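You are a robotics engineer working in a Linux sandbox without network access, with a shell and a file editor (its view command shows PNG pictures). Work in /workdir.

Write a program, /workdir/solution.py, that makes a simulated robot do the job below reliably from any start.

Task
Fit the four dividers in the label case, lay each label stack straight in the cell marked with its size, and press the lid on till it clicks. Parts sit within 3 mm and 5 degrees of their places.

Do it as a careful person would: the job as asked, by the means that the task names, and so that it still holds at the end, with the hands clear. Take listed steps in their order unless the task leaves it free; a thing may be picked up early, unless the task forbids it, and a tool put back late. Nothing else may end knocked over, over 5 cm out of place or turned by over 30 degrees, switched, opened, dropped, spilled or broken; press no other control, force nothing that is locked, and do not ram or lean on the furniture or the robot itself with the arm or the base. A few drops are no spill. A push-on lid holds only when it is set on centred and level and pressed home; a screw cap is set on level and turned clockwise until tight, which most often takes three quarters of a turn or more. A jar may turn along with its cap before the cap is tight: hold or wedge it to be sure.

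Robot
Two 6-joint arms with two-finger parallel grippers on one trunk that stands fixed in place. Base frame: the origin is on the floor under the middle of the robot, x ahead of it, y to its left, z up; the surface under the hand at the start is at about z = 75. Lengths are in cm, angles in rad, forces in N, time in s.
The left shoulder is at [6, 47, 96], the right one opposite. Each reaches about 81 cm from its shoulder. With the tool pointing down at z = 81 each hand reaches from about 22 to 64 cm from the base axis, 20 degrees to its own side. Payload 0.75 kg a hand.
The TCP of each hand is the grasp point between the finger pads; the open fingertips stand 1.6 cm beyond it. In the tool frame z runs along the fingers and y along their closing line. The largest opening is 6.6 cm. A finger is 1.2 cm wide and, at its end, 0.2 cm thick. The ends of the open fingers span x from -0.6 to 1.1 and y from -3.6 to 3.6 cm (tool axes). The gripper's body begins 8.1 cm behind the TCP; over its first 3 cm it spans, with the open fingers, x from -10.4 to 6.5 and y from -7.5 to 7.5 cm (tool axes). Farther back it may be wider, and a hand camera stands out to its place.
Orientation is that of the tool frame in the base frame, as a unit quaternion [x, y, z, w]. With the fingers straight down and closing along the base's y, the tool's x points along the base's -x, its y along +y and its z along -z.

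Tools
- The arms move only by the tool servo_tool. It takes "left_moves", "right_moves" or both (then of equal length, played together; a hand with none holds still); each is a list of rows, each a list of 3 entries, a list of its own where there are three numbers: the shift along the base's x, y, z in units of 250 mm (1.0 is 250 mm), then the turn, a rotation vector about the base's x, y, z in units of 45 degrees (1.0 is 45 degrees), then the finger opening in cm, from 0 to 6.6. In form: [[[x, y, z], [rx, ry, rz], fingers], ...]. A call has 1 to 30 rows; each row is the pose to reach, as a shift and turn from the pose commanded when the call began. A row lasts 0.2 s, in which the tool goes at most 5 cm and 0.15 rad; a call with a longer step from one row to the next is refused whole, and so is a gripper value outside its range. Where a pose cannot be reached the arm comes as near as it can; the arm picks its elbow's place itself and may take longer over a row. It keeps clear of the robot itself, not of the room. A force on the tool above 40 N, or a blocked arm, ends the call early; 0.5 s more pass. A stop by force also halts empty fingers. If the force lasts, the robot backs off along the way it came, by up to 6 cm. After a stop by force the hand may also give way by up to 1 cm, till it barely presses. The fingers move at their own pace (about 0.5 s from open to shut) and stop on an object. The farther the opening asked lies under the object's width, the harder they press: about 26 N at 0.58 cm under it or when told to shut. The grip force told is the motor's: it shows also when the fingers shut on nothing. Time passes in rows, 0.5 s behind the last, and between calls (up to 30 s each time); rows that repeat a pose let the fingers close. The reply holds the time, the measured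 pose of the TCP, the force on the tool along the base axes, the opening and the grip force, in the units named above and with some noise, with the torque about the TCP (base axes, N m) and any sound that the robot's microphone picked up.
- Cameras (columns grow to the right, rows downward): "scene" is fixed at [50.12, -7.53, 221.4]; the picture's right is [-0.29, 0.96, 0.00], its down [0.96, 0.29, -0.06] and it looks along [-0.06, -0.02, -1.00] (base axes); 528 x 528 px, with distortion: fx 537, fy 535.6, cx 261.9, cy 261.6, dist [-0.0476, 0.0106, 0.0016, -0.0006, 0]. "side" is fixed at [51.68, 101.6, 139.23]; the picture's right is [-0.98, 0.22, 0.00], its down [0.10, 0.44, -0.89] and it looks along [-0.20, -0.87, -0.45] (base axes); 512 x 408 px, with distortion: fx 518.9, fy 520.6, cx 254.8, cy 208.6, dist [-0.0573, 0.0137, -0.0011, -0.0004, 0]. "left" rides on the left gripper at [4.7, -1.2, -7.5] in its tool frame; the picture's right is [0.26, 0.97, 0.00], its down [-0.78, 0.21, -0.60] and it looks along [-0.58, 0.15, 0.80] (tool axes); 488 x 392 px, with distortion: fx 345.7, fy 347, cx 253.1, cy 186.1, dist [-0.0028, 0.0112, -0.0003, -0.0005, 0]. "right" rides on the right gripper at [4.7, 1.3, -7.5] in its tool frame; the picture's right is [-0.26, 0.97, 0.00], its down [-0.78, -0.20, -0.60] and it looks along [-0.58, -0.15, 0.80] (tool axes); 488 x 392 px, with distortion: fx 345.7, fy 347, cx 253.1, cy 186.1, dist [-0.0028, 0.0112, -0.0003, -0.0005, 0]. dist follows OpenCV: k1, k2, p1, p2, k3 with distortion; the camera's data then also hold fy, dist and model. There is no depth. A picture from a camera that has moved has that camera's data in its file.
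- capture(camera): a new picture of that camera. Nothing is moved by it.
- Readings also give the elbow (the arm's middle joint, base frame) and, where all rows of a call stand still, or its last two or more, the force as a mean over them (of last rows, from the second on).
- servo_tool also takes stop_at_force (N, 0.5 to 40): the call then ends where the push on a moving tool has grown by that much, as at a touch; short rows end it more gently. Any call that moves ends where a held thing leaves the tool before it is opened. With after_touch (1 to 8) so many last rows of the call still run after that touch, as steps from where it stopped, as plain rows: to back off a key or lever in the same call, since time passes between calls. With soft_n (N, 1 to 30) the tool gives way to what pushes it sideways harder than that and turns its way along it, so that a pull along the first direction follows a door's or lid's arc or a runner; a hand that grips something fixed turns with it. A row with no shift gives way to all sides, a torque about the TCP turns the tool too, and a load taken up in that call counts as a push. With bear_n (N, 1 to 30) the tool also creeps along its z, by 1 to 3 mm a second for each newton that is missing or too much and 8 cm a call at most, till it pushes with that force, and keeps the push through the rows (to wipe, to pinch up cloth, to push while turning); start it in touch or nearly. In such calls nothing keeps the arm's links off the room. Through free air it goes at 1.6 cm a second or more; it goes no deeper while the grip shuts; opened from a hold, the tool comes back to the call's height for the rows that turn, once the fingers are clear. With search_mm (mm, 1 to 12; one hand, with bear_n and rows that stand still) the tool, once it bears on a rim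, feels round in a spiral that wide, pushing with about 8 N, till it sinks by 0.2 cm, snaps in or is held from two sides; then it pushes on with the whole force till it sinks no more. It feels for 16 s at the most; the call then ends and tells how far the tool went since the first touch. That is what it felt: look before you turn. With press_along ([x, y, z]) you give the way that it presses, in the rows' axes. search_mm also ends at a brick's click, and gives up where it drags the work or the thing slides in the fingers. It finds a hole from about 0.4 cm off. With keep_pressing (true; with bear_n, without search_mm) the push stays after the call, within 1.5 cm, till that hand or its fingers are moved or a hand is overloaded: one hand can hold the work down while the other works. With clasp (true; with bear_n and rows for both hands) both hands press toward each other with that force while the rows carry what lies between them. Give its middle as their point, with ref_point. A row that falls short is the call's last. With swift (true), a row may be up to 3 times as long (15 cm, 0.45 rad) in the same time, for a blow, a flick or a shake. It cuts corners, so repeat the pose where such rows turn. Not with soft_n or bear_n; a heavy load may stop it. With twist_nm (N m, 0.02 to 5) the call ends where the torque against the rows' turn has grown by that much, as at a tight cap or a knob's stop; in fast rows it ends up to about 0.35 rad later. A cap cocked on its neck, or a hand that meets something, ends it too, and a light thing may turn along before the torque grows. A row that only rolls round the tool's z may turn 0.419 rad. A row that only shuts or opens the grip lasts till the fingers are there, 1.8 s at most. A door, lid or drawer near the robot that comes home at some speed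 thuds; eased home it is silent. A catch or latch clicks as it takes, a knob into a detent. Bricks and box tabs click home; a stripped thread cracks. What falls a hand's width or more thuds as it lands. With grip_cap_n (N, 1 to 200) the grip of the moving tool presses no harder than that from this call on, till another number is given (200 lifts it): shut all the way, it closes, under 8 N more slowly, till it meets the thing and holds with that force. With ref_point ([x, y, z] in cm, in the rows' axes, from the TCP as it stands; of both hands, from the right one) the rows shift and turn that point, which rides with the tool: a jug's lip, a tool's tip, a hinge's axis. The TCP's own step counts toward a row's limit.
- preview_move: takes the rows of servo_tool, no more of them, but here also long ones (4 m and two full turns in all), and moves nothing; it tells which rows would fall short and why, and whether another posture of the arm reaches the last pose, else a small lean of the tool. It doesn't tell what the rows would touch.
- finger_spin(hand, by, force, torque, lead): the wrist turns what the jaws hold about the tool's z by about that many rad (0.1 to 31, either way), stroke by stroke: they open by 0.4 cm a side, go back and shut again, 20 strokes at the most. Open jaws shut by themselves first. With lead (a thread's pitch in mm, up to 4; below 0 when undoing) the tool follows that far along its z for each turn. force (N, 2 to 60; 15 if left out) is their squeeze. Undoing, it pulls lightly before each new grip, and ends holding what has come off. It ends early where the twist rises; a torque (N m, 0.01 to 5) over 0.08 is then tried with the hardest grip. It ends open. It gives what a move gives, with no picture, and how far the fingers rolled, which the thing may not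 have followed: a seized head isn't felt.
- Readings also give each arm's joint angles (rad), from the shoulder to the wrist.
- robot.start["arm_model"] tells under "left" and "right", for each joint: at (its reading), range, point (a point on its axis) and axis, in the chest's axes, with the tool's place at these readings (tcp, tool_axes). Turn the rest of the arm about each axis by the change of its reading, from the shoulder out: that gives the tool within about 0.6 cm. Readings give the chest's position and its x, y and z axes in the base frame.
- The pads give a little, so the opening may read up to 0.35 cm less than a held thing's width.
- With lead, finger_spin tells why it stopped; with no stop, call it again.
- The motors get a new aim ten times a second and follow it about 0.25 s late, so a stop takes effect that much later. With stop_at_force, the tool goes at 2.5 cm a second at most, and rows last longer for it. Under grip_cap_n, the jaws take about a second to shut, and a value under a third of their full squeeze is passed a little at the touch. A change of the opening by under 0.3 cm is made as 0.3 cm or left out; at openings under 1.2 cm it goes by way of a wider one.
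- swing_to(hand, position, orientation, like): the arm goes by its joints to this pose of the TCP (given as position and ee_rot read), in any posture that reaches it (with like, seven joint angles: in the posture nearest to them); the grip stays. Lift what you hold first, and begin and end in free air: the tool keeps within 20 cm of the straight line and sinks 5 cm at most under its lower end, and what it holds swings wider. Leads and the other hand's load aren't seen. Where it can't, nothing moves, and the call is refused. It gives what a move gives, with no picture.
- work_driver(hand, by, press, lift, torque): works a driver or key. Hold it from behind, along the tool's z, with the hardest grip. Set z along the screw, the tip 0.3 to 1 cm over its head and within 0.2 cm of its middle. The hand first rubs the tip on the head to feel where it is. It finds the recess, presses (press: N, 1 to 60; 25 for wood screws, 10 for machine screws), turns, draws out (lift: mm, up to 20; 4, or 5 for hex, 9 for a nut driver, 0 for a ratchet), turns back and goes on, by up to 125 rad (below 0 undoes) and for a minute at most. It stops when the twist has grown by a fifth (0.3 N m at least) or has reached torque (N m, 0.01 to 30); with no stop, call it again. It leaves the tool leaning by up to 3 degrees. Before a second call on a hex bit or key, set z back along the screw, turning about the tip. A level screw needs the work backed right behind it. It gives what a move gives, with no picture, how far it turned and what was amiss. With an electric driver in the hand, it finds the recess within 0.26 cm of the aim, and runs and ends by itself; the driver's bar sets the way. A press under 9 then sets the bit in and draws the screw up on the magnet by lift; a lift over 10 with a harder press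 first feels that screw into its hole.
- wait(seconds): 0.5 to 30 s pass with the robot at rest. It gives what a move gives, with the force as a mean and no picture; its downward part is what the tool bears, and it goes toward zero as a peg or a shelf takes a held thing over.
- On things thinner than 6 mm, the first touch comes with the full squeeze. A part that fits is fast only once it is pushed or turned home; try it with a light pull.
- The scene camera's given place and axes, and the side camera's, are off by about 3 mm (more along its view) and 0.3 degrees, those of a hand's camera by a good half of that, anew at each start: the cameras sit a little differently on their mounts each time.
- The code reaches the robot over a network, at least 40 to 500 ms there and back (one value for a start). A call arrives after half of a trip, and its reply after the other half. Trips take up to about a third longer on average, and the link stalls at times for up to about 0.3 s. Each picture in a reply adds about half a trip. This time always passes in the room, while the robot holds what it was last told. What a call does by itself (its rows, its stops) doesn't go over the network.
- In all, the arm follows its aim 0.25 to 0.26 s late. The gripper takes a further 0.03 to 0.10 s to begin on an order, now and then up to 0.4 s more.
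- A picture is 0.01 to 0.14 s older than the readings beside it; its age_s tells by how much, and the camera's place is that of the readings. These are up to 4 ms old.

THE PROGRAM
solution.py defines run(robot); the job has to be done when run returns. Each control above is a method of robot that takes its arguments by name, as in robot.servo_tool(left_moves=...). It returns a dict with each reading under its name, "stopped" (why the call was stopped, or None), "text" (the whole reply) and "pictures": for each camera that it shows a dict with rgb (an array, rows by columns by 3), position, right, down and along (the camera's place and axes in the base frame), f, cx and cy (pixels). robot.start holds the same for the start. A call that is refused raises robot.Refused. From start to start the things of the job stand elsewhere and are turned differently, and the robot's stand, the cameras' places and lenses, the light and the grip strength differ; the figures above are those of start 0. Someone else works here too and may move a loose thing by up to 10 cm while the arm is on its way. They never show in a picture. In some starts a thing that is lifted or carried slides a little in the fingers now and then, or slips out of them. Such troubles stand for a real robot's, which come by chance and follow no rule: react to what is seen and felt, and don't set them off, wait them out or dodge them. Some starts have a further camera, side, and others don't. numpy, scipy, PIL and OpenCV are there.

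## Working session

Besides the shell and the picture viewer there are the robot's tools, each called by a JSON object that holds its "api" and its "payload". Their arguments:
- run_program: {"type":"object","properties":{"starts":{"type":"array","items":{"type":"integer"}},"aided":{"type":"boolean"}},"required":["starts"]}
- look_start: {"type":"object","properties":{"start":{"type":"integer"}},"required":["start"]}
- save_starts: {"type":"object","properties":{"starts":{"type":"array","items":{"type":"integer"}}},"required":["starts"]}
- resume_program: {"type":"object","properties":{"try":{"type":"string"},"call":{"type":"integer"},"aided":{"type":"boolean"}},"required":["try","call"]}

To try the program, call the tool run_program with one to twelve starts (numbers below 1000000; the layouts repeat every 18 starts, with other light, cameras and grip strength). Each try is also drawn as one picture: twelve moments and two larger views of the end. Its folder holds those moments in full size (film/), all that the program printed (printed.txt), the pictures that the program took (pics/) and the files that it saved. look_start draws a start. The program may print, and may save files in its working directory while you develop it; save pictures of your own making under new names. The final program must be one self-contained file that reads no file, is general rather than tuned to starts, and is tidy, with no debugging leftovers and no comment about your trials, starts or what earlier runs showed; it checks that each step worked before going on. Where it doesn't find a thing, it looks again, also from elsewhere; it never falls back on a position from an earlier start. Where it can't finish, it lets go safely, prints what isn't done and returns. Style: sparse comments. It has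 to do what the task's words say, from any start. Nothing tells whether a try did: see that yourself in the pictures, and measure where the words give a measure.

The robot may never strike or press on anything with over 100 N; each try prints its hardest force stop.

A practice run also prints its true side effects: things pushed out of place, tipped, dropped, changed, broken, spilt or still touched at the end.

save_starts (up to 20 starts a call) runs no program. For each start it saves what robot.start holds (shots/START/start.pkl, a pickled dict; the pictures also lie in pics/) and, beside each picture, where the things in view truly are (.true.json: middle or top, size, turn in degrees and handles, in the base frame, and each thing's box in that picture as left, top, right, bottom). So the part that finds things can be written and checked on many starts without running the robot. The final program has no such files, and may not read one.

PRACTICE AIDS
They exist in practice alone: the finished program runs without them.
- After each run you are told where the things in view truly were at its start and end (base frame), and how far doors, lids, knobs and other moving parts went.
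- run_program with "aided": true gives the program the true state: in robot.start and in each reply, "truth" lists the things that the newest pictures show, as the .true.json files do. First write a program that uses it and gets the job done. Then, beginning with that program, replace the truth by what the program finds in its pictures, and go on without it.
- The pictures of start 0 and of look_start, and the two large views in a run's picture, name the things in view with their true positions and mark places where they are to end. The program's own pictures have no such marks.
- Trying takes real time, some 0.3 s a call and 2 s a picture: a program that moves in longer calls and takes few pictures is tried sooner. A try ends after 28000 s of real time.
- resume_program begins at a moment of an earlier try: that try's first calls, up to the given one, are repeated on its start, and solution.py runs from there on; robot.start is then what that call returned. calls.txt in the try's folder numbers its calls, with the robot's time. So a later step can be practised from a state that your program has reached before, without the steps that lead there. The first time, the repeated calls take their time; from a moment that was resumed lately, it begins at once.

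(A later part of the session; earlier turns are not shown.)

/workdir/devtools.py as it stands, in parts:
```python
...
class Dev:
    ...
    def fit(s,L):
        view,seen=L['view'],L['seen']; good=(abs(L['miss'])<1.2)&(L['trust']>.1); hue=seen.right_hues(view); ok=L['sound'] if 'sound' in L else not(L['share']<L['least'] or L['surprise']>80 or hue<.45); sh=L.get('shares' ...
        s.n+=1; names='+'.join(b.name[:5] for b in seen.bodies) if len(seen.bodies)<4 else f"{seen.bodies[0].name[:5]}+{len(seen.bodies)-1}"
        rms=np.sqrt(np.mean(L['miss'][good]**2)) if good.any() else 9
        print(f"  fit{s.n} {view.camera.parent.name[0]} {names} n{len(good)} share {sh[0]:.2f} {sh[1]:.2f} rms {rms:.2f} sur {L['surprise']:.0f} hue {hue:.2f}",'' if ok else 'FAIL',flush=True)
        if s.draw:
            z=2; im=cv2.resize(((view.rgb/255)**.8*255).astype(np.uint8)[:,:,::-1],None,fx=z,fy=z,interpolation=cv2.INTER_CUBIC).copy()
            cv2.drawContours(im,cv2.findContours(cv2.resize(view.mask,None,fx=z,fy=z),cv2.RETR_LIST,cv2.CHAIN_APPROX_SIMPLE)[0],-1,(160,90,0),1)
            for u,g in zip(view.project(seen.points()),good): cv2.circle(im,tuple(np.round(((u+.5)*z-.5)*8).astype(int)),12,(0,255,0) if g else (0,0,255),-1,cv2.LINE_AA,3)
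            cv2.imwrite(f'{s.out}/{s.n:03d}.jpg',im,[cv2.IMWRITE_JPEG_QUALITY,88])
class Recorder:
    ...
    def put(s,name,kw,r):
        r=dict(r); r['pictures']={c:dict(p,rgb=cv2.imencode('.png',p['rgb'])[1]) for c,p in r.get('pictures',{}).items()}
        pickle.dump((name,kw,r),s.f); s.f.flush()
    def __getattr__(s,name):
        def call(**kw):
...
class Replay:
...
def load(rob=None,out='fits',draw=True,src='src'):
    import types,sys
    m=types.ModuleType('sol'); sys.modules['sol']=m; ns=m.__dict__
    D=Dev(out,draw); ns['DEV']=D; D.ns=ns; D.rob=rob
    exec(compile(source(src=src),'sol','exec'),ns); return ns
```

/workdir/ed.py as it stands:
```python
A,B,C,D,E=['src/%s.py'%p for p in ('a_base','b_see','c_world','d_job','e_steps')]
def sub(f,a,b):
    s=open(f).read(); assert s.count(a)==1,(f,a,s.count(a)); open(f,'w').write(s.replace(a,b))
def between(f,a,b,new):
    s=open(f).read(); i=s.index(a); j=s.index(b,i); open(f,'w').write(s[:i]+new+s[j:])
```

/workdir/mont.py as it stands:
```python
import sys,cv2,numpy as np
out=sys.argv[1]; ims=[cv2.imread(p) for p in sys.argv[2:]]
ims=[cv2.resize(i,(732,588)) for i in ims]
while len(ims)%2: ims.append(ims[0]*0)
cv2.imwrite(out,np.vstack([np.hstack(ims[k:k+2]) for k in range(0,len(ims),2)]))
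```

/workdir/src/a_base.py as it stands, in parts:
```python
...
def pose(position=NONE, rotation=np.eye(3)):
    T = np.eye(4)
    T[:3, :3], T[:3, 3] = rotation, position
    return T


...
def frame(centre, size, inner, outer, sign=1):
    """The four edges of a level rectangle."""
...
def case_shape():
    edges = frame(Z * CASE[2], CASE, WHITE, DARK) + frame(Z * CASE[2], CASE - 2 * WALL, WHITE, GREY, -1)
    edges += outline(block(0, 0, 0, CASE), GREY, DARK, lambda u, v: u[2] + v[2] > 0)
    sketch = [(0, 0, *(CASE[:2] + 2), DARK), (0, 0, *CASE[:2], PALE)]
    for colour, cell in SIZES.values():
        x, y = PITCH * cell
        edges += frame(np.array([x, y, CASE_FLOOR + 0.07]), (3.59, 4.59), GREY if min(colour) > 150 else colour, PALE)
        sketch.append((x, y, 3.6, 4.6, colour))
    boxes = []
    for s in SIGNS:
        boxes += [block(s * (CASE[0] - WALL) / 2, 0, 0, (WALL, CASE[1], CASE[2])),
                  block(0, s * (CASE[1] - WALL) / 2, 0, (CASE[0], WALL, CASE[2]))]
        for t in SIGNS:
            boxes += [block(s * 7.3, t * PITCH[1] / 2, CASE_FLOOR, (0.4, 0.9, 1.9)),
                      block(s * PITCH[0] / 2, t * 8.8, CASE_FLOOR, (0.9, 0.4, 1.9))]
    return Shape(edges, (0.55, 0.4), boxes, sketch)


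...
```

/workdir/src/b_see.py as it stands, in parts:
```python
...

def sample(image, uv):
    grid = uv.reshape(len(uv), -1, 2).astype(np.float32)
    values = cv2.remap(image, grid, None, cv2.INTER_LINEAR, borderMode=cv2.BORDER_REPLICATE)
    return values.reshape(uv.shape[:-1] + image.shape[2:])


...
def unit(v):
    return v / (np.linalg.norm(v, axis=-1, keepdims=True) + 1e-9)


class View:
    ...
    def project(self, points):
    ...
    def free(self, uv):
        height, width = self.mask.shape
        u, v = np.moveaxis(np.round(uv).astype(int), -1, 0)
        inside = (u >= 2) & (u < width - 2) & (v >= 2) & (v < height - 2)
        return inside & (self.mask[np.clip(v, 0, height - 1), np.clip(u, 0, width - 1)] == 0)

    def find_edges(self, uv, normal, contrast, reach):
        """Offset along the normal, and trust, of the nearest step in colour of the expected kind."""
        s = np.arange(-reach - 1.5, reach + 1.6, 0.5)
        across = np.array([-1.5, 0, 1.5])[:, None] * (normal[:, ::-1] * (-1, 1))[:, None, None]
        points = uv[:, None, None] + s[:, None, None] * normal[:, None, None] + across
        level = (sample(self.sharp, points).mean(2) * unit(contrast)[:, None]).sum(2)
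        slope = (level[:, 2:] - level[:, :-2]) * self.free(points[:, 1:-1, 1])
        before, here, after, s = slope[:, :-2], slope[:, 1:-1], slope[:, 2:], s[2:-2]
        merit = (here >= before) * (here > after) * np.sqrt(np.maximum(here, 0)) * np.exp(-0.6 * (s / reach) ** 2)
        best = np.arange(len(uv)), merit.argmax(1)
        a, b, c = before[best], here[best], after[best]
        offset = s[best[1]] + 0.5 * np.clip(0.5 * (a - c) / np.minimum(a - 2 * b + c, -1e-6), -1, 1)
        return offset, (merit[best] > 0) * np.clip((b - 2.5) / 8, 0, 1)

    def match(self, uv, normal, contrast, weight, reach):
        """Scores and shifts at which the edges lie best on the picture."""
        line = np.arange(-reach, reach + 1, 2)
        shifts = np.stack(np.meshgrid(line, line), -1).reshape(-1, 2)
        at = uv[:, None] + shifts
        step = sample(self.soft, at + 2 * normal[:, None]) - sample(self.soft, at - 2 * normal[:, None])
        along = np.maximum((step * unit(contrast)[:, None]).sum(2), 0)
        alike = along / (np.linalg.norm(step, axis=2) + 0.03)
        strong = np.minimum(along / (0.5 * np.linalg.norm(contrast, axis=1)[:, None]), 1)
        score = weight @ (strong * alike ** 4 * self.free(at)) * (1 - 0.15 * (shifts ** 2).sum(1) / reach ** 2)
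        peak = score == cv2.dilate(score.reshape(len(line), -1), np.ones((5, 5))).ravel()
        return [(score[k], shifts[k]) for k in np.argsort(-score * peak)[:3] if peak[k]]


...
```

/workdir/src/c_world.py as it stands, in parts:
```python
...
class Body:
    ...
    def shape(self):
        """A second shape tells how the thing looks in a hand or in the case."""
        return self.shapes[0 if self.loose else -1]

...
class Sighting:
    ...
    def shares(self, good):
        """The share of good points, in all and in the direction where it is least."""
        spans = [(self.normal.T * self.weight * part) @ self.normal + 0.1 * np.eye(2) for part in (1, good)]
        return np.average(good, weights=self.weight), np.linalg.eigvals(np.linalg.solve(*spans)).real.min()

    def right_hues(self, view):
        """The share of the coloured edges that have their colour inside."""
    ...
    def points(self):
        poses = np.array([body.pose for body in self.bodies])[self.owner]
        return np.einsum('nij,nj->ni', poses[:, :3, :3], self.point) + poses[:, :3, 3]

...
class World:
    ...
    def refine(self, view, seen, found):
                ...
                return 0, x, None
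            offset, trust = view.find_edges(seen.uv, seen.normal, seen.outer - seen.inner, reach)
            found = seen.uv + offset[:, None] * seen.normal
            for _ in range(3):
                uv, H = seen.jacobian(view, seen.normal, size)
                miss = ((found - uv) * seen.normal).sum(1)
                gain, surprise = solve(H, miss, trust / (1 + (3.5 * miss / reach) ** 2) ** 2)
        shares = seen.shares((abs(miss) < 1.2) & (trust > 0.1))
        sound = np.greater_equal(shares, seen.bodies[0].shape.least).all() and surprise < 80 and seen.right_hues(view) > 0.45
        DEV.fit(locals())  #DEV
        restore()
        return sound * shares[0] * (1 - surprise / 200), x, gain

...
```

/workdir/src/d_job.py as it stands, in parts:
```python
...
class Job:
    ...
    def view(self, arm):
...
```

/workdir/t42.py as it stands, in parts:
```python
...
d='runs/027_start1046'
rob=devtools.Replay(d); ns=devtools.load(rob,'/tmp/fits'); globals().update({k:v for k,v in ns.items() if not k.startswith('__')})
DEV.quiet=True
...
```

View /workdir/m1.png

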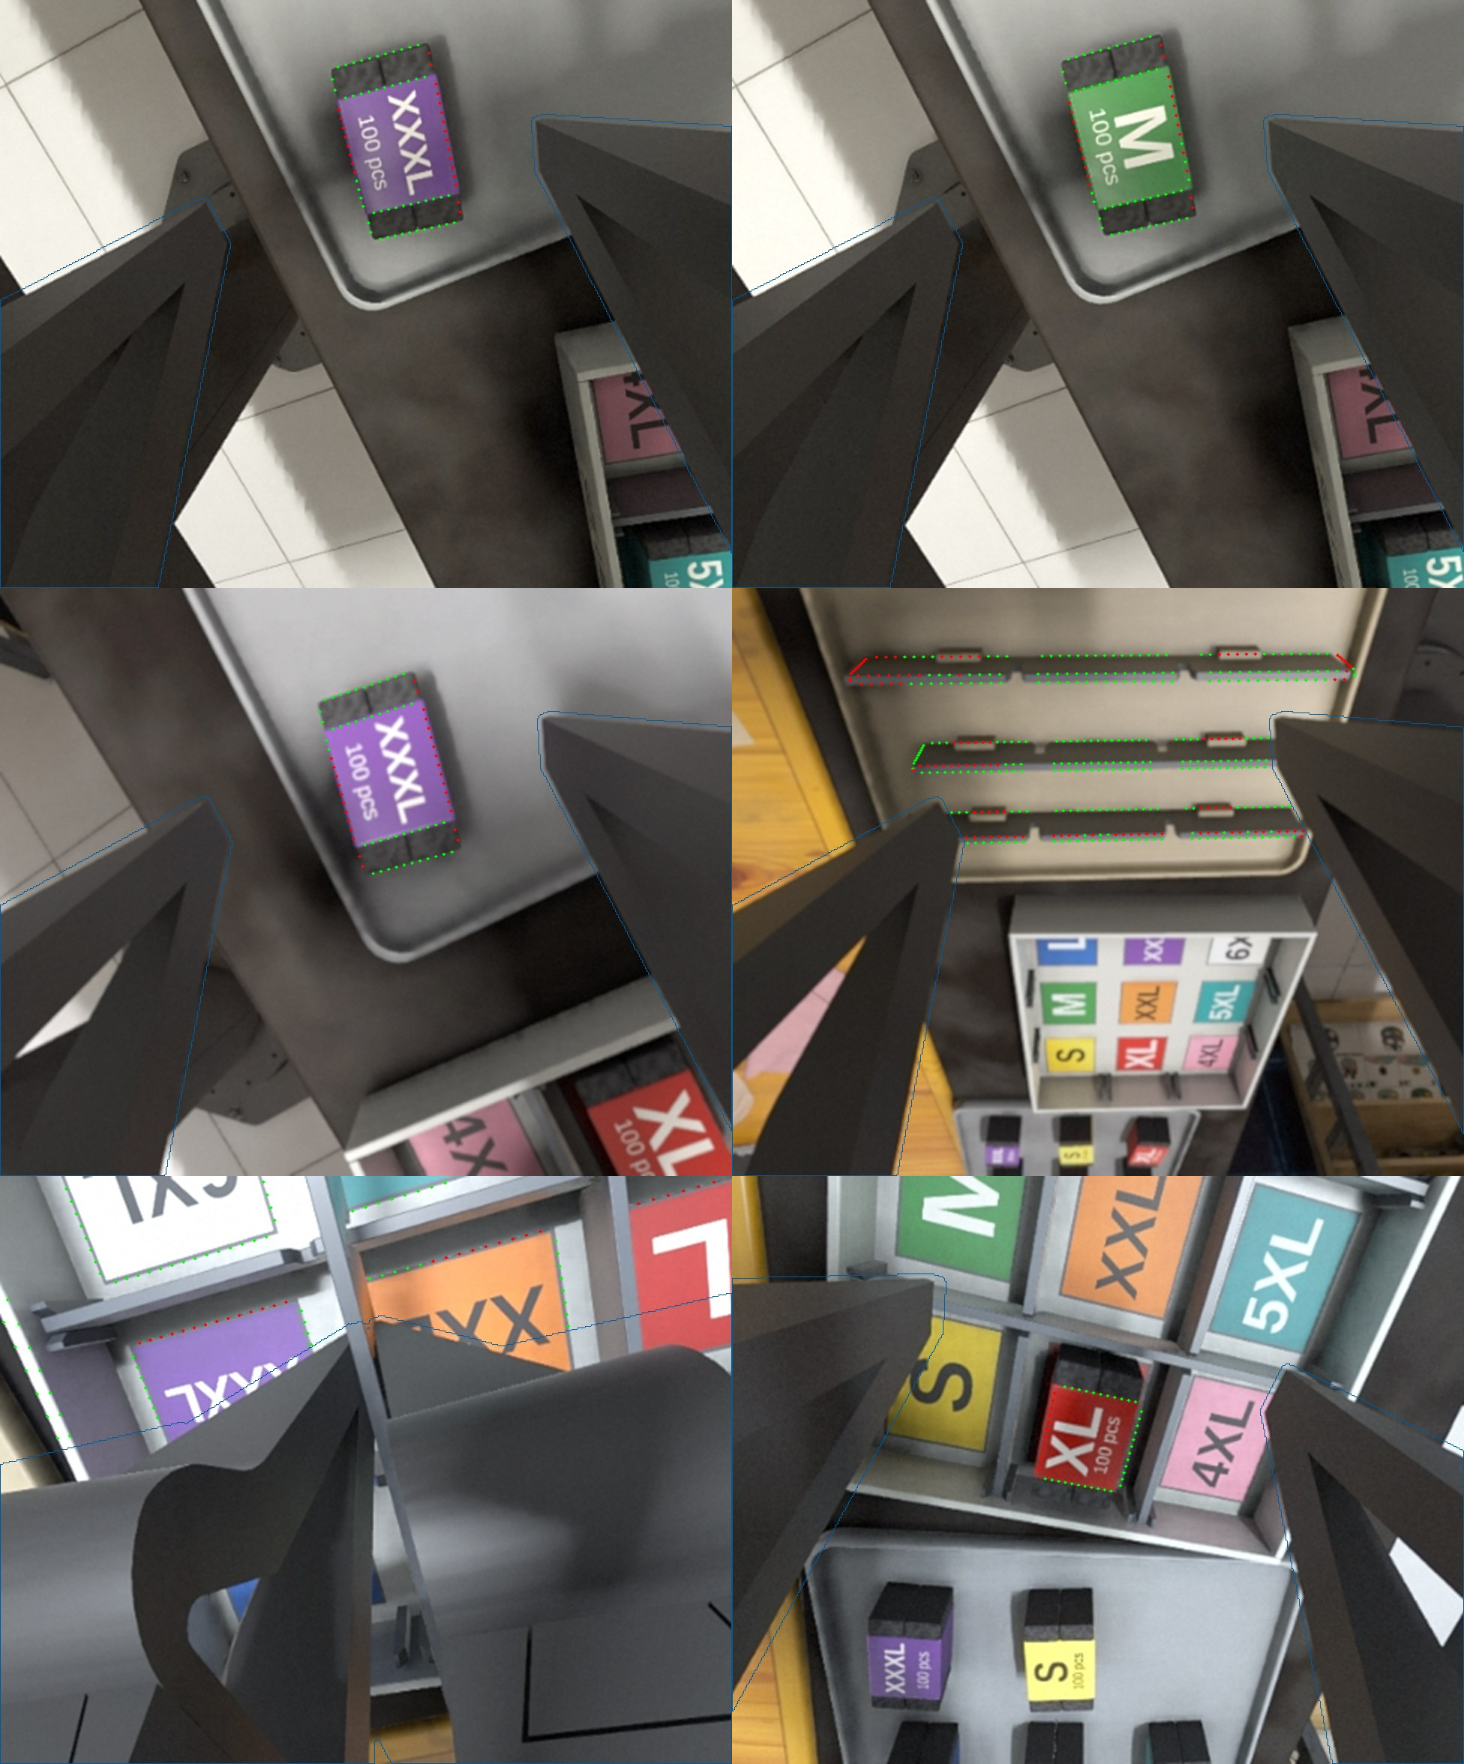

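```bash
cd /workdir && cat > e5.py <<'EOF'
from ed import *
sub(A, """        edges += frame(np.array([x, y, CASE_FLOOR + 0.07]), (3.59, 4.59), GREY if min(colour) > 150 else colour, PALE)
""", """        mark = np.array([x, y, CASE_FLOOR + 0.07])
        edges += frame(mark, (3.59, 4.59), GREY, PALE)
        if np.ptp(colour):
            edges += frame(mark, (3.4, 4.4), colour, [np.mean(colour)] * 3)
""")
sub(B, "def sample(image, uv):", """HUE = np.eye(3) - 1 / 3  # takes the lightness out of a colour, and with it the shadows


def sample(image, uv):""")
sub(B, "pictures\n\nHUE", "pictures\n\nHUE")
sub(B, """        level = (sample(self.sharp, points).mean(2) * unit(contrast)[:, None]).sum(2)
        slope = (level[:, 2:] - level[:, :-2]) * self.free(points[:, 1:-1, 1])
""", """        hue = contrast @ HUE
        kinds = np.stack([unit(contrast), unit(hue) * (np.linalg.norm(hue, axis=1, keepdims=True) > 40)], 2)
        level = sample(self.sharp, points).mean(2) @ kinds
        slope = (level[:, 2:] - level[:, :-2]).max(2) * self.free(points[:, 1:-1, 1])
""")
sub(B, """        along = np.maximum((step * unit(contrast)[:, None]).sum(2), 0)
        alike = along / (np.linalg.norm(step, axis=2) + 0.03)
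        strong = np.minimum(along / (0.5 * np.linalg.norm(contrast, axis=1)[:, None]), 1)
        score = weight @ (strong * alike ** 4 * self.free(at)) * (1 - 0.15 * (shifts ** 2).sum(1) / reach ** 2)
""", """        merit = 0
        for got, wanted, least in ((step, contrast, 0), (step @ HUE, contrast @ HUE, 0.25)):
            size = np.linalg.norm(wanted, axis=1, keepdims=True)
            along = np.maximum((got * unit(wanted)[:, None]).sum(2), 0) * (size > least)
            alike = along / (np.linalg.norm(got, axis=2) + 0.03)
            merit = np.maximum(merit, np.minimum(along / (0.5 * size + 1e-6), 1) * alike ** 4)
        score = weight @ (merit * self.free(at)) * (1 - 0.15 * (shifts ** 2).sum(1) / reach ** 2)
""")
sub(C, """        sound = np.greater_equal(shares, seen.bodies[0].shape.least).all() and surprise < 80 and seen.right_hues(view) > 0.45
""", """        hues = seen.right_hues(view)
        sound = np.greater_equal(shares, seen.bodies[0].shape.least).all() and surprise < 80 and hues > 0.45
""")
sub(C, "return sound * shares[0] * (1", "return sound * shares[0] * hues * (1")
EOF
python e5.py && cat > t43.py <<'EOF'
# drives a tape with the old code and runs the new fit beside each old one
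import devtools,numpy as np,cv2,sys,io,contextlib,time,types,os,pickle
d=sys.argv[1]; src=sys.argv[2]; tag=d.split('/')[1]; os.makedirs('/tmp/new/'+tag,exist_ok=True)
rob=devtools.Replay(d); new=devtools.load(rob,'/tmp/new/'+tag,draw=False); old=devtools.load(rob,'/tmp/fits',draw=False,src=src)
old['DEV'].quiet=True; J=new['Job'](rob); SH={m.name:m.shapes for m in J.world.members if getattr(m,'shapes',None)}
ofit=old['World'].fit; out=sys.stdout; T=[0,0]; rows=[]
def fit(self,view,bodies,*a,**k):
    st=[dict(vars(m)) for m in self.members]; cov=self.cov.copy(); b=bodies[0]
    for m in self.members:
        if getattr(m,'shapes',None):
            if m.name=='fingers': m.shapes[0].least=(.55,0)
            else: m.shapes=SH[m.name]
    w=new['World'].__new__(new['World']); w.members=self.members; w.cov=cov; w.solids=self.solids
    cls=view.__class__; view.__class__=new['View']; Ls=[]; seen=[]
    dfit=new['DEV'].fit
    def grab(L):
        dfit(L); S=L['seen']; seen.append((L['sound']*L['shares'][0]*L['hues']*(1-L['surprise']/200),view.project(S.points()),(abs(L['miss'])<1.2)&(L['trust']>.1),L['shares'],L['hues'],L['miss'],L['trust'],S))
    new['DEV'].fit=grab
    s=io.StringIO(); t=time.process_time()
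    with contextlib.redirect_stdout(s): ok1=w.fit(view,bodies)
    T[0]+=time.process_time()-t; del new['DEV'].fit
    P1=old['inv'](view.camera.pose)@b.pose; view.__class__=cls
    for m,q in zip(self.members,st): vars(m).update(q)
    s0=io.StringIO(); t=time.process_time()
    with contextlib.redirect_stdout(s0): ok0=ofit(self,view,bodies,*a,**k)
    T[1]+=time.process_time()-t
    P0=old['inv'](view.camera.pose)@b.pose; e=np.linalg.norm(P1[:3,3]-P0[:3,3])
    L=s.getvalue().splitlines(); f=lambda l:' '.join(l.split()[5:7]+l.split()[10:11]+l.split()[12:])
    if seen:
        B=max(seen,key=lambda q:q[0]); S=B[7]; g=B[2]
        depth=np.linalg.norm(S.points()-view.camera.pose[:3,3],axis=1); hued=(np.ptp(S.inner,axis=1)>40)&(S.point[:,2]<1)
        mm=lambda q:float(np.median((B[5]*depth/345)[q])) if q.sum()>8 else np.nan
        rows.append((b.name if b.name in('case','lid','fingers') else 'div' if 'div' in b.name else 'stack' if b.loose else 'band',ok0,ok1,e,*B[3],B[4],len(seen),mm(g&hued),mm(g&~hued&(S.point[:,2]<1)),depth.mean()))
    if ok0!=ok1 or e>.1 or (b.name=='case' and seen and ok1 and (B[3][1]<.55)):
        print(s0.getvalue().strip().replace(' 0.00 rms',' rms'),'| d %.2f'%e,ok1,'|',' ; '.join(map(f,L)),file=out,flush=True)
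        if seen:
            im=cv2.resize(((view.rgb/255)**.8*255).astype(np.uint8)[:,:,::-1],None,fx=2,fy=2,interpolation=cv2.INTER_CUBIC).copy()
            for u,g in zip(B[1],B[2]): cv2.circle(im,tuple(np.round(((u+.5)*2-.5)*8).astype(int)),12,(0,255,0) if g else (0,0,255),-1,cv2.LINE_AA,3)
            cv2.imwrite(f"/tmp/new/{tag}/{old['DEV'].n:03d}.jpg",im)
    return ok0
old['World'].fit=fit
with contextlib.redirect_stdout(io.StringIO()):
    try: old['run'](rob)
    except devtools.End as e: print(e,file=out)
print('##',d,rob.n,np.round(T)); pickle.dump(rows,open('/tmp/new/'+tag+'.pkl','wb'))
EOF
cat > t44.py <<'EOF'
import pickle,glob,numpy as np
np.set_printoptions(precision=2,suppress=True,linewidth=200)
R=sum([pickle.load(open(f,'rb')) for f in glob.glob('/tmp/new/*.pkl')],[])
for k in sorted({r[0] for r in R}):
    a=np.array([r[1:] for r in R if r[0]==k],float); ok=a[:,1]>0; q=lambda c:np.percentile(a[ok,c],[0,2,10,50])
    print(k,len(a),'ok',a[:,:2].sum(0),'d',np.percentile(a[ok,2],[50,90,98]),'share',q(3),'worst',q(4),'hue',q(5),'n',a[:,6].mean().round(2))
    if k=='case':
        for lo,hi in ((0,13),(13,16),(16,22),(22,99)):
            m=ok&(a[:,9]>lo)&(a[:,9]<=hi); print('   ',lo,m.sum(),np.round(np.nanmedian(a[m,7:9],0),3).tolist())
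EOF
export OMP_NUM_THREADS=1; rm -rf /tmp/new; for s in 1046 301 1221 2014; do python t43.py runs/027_start$s src_027 2>&1 | cut -c1-200; done; python t44.py
```

```text
fit1 r finge n58 share 0.47 rms 0.31 sur 1 hue 1.00 FAIL | d 0.24 True | 0.47 0.33 1 1.00 FAIL ; 0.79 0.67 2 1.00 ; 0.79 0.67 2 1.00 ; 0.43 0.29 1 1.00 FAIL
fit29 r case n155 share 0.69 rms 0.11 sur 2 hue 0.72 | d 0.57 True | 1.00 1.00 2 1.00
fit30 r case n152 share 0.64 rms 0.25 sur 1 hue 0.71 | d 1.05 True | 0.57 0.25 1 0.74 FAIL ; 1.00 1.00 8 1.00
fit31 r case n153 share 0.64 rms 0.24 sur 1 hue 0.71 | d 1.05 True | 0.52 0.27 1 0.71 FAIL ; 0.53 0.25 3 0.70 FAIL ; 0.57 0.25 4 0.72 FAIL ; 1.00 1.00 15 1.00
fit33 r case n231 share 0.57 rms 0.33 sur 0 hue 0.65 FAIL | d 1.18 True | 0.59 0.29 0 0.74 FAIL ; 0.61 0.25 1 0.73 FAIL ; 0.98 0.95 3 1.00
fit37 r case n149 share 0.54 rms 0.24 sur 1 hue 0.64 FAIL | d 1.58 True | 0.52 0.29 1 0.71 FAIL ; 0.57 0.25 2 0.74 FAIL ; 1.00 1.00 5 1.00
fit41 r case n151 share 0.67 rms 0.10 sur 2 hue 0.73 | d 0.58 True | 0.52 0.30 1 0.72 FAIL ; 1.00 1.00 4 1.00
fit42 r case n218 share 0.69 rms 0.17 sur 5 hue 0.66 | d 0.18 False | 0.61 0.26 5 0.75 FAIL
fit43 r case n145 share 0.66 rms 0.13 sur 0 hue 0.63 | d 0.45 True | 0.55 0.27 0 0.71 FAIL ; 0.51 0.28 17 0.72 FAIL ; 1.00 1.00 31 1.00
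fit44 r case n153 share 0.63 rms 0.15 sur 2 hue 0.82 | d 0.76 True | 0.58 0.25 3 0.72 FAIL ; 0.52 0.23 2 0.71 FAIL ; 1.00 1.00 11 1.00
fit45 r case n149 share 0.66 rms 0.22 sur 1 hue 0.68 | d 1.07 True | 0.52 0.24 1 0.69 FAIL ; 0.51 0.28 1 0.69 FAIL ; 0.52 0.24 1 0.69 FAIL ; 1.00 1.00 11 1.00
fit46 r case n148 share 0.64 rms 0.19 sur 2 hue 0.68 | d 1.07 True | 0.49 0.26 2 0.69 FAIL ; 0.52 0.24 5 0.67 FAIL ; 0.52 0.25 4 0.68 FAIL ; 1.00 1.00 20 1.00
fit47 r case n142 share 0.63 rms 0.18 sur 1 hue 0.67 | d 0.17 False | 0.49 0.26 1 0.67 FAIL ; 0.51 0.24 10 0.67 FAIL
fit49 r short n124 share 0.39 rms 0.61 sur 10 hue 1.00 | d 0.47 False | 0.34 0.19 2 1.00 FAIL ; 0.31 0.05 0 1.00 FAIL ; 0.31 0.05 2 1.00 FAIL
fit51 r case n176 share 0.58 rms 0.48 sur 0 hue 0.62 FAIL | d 1.08 True | 0.98 0.96 2 1.00
fit99 l L n65 share 0.81 rms 0.50 sur 2 hue 1.00 | d 0.11 True | 0.88 0.82 4 1.00
fit143 l lid n168 share 0.62 rms 0.56 sur 2 hue 1.00 | d 0.13 True | 0.62 0.53 2 1.00 ; 0.65 0.63 2 1.00 ; 0.42 0.33 7 1.00 FAIL
fit146 l case n85 share 0.62 rms 0.24 sur 1 hue 1.00 | d 0.00 True | 0.62 0.52 1 1.00
## runs/027_start1046 512 [33. 21.]
## runs/027_start301 446 [22. 14.]
fit39 l finge n58 share 0.55 rms 0.25 sur 0 hue 1.00 FAIL | d 0.02 True | 0.55 0.39 0 1.00 FAIL ; 0.63 0.53 0 1.00 ; 0.63 0.53 0 1.00
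fit48 l XL n46 share 0.75 rms 0.23 sur 0 hue 1.00 | d 0.14 True | 1.00 1.00 1 1.00
## runs/027_start1221 387 [22. 14.]
fit84 l XXXL n66 share 0.72 rms 0.44 sur 2 hue 1.00 | d 0.20 True | 0.84 0.82 2 1.00 ; 0.84 0.82 2 1.00 ; 0.84 0.82 2 1.00
fit85 l XXXL n66 share 0.62 rms 0.45 sur 1 hue 1.00 | d 0.16 True | 0.80 0.79 8 1.00
fit86 l XXXL n35 share 0.40 rms 0.52 sur 0 hue 1.00 FAIL | d 0.17 True | 0.50 0.38 0 1.00 ; 0.53 0.52 1 1.00 ; 0.50 0.38 1 1.00 ; 0.48 0.31 0 1.00 FAIL
fit87 l XXXL n36 share 0.59 rms 0.60 sur 1 hue 1.00 | d 0.21 True | 0.70 0.65 1 1.00 ; 0.18 0.15 11 1.00 FAIL ; 0.73 0.68 1 1.00 ; 0.41 0.37 2 1.00 FAIL
fit96 l L n60 share 0.89 rms 0.42 sur 2 hue 1.00 | d 0.27 True | 0.94 0.88 1 1.00
fit108 r case n65 share 0.56 rms 0.30 sur 1 hue 1.00 FAIL | d 0.08 True | 0.76 0.73 1 1.00
## runs/027_start2014 545 [24. 16.]
band 123 ok [122. 123.] d [0.   0.03 0.12] share [0.53 0.78 0.9  1.  ] worst [0.05 0.58 0.79 1.  ] hue [0.53 0.71 1.   1.  ] n 1.07
case 238 ok [230. 232.] d [0.01 0.02 1.06] share [0.62 0.82 0.88 0.96] worst [0.52 0.68 0.77 0.93] hue [0.94 0.99 1.   1.  ] n 1.17
    0 13 [0.002, 0.001]
    13 86 [0.005, 0.002]
    16 111 [0.005, 0.004]
    22 22 [0.002, -0.01]
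div 32 ok [32. 31.] d [0.   0.   0.06] share [0.58 0.59 0.66 0.79] worst [0.41 0.41 0.5  0.75] hue [1. 1. 1. 1.] n 2.0
fingers 27 ok [24. 26.] d [0.   0.   0.13] share [0.55 0.57 0.63 0.71] worst [0.37 0.38 0.39 0.58] hue [1. 1. 1. 1.] n 2.11
lid 20 ok [20. 20.] d [0.   0.01 0.09] share [0.59 0.61 0.65 0.77] worst [0.49 0.51 0.57 0.68] hue [1. 1. 1. 1.] n 1.45
stack 108 ok [102. 102.] d [0.01 0.06 0.16] share [0.64 0.7  0.79 0.9 ] worst [0.44 0.51 0.63 0.86] hue [0.68 0.74 1.   1.  ] n 1.32
```

```bash
cd /workdir && N=/tmp/new; python mont.py m1.png runs/027_start1046/fits/048.jpg runs/027_start1046/fits/049.jpg $N/027_start2014/084.jpg $N/027_start2014/087.jpg $N/027_start2014/096.jpg $N/027_start1221/048.jpg
```

```text
(no output)
```

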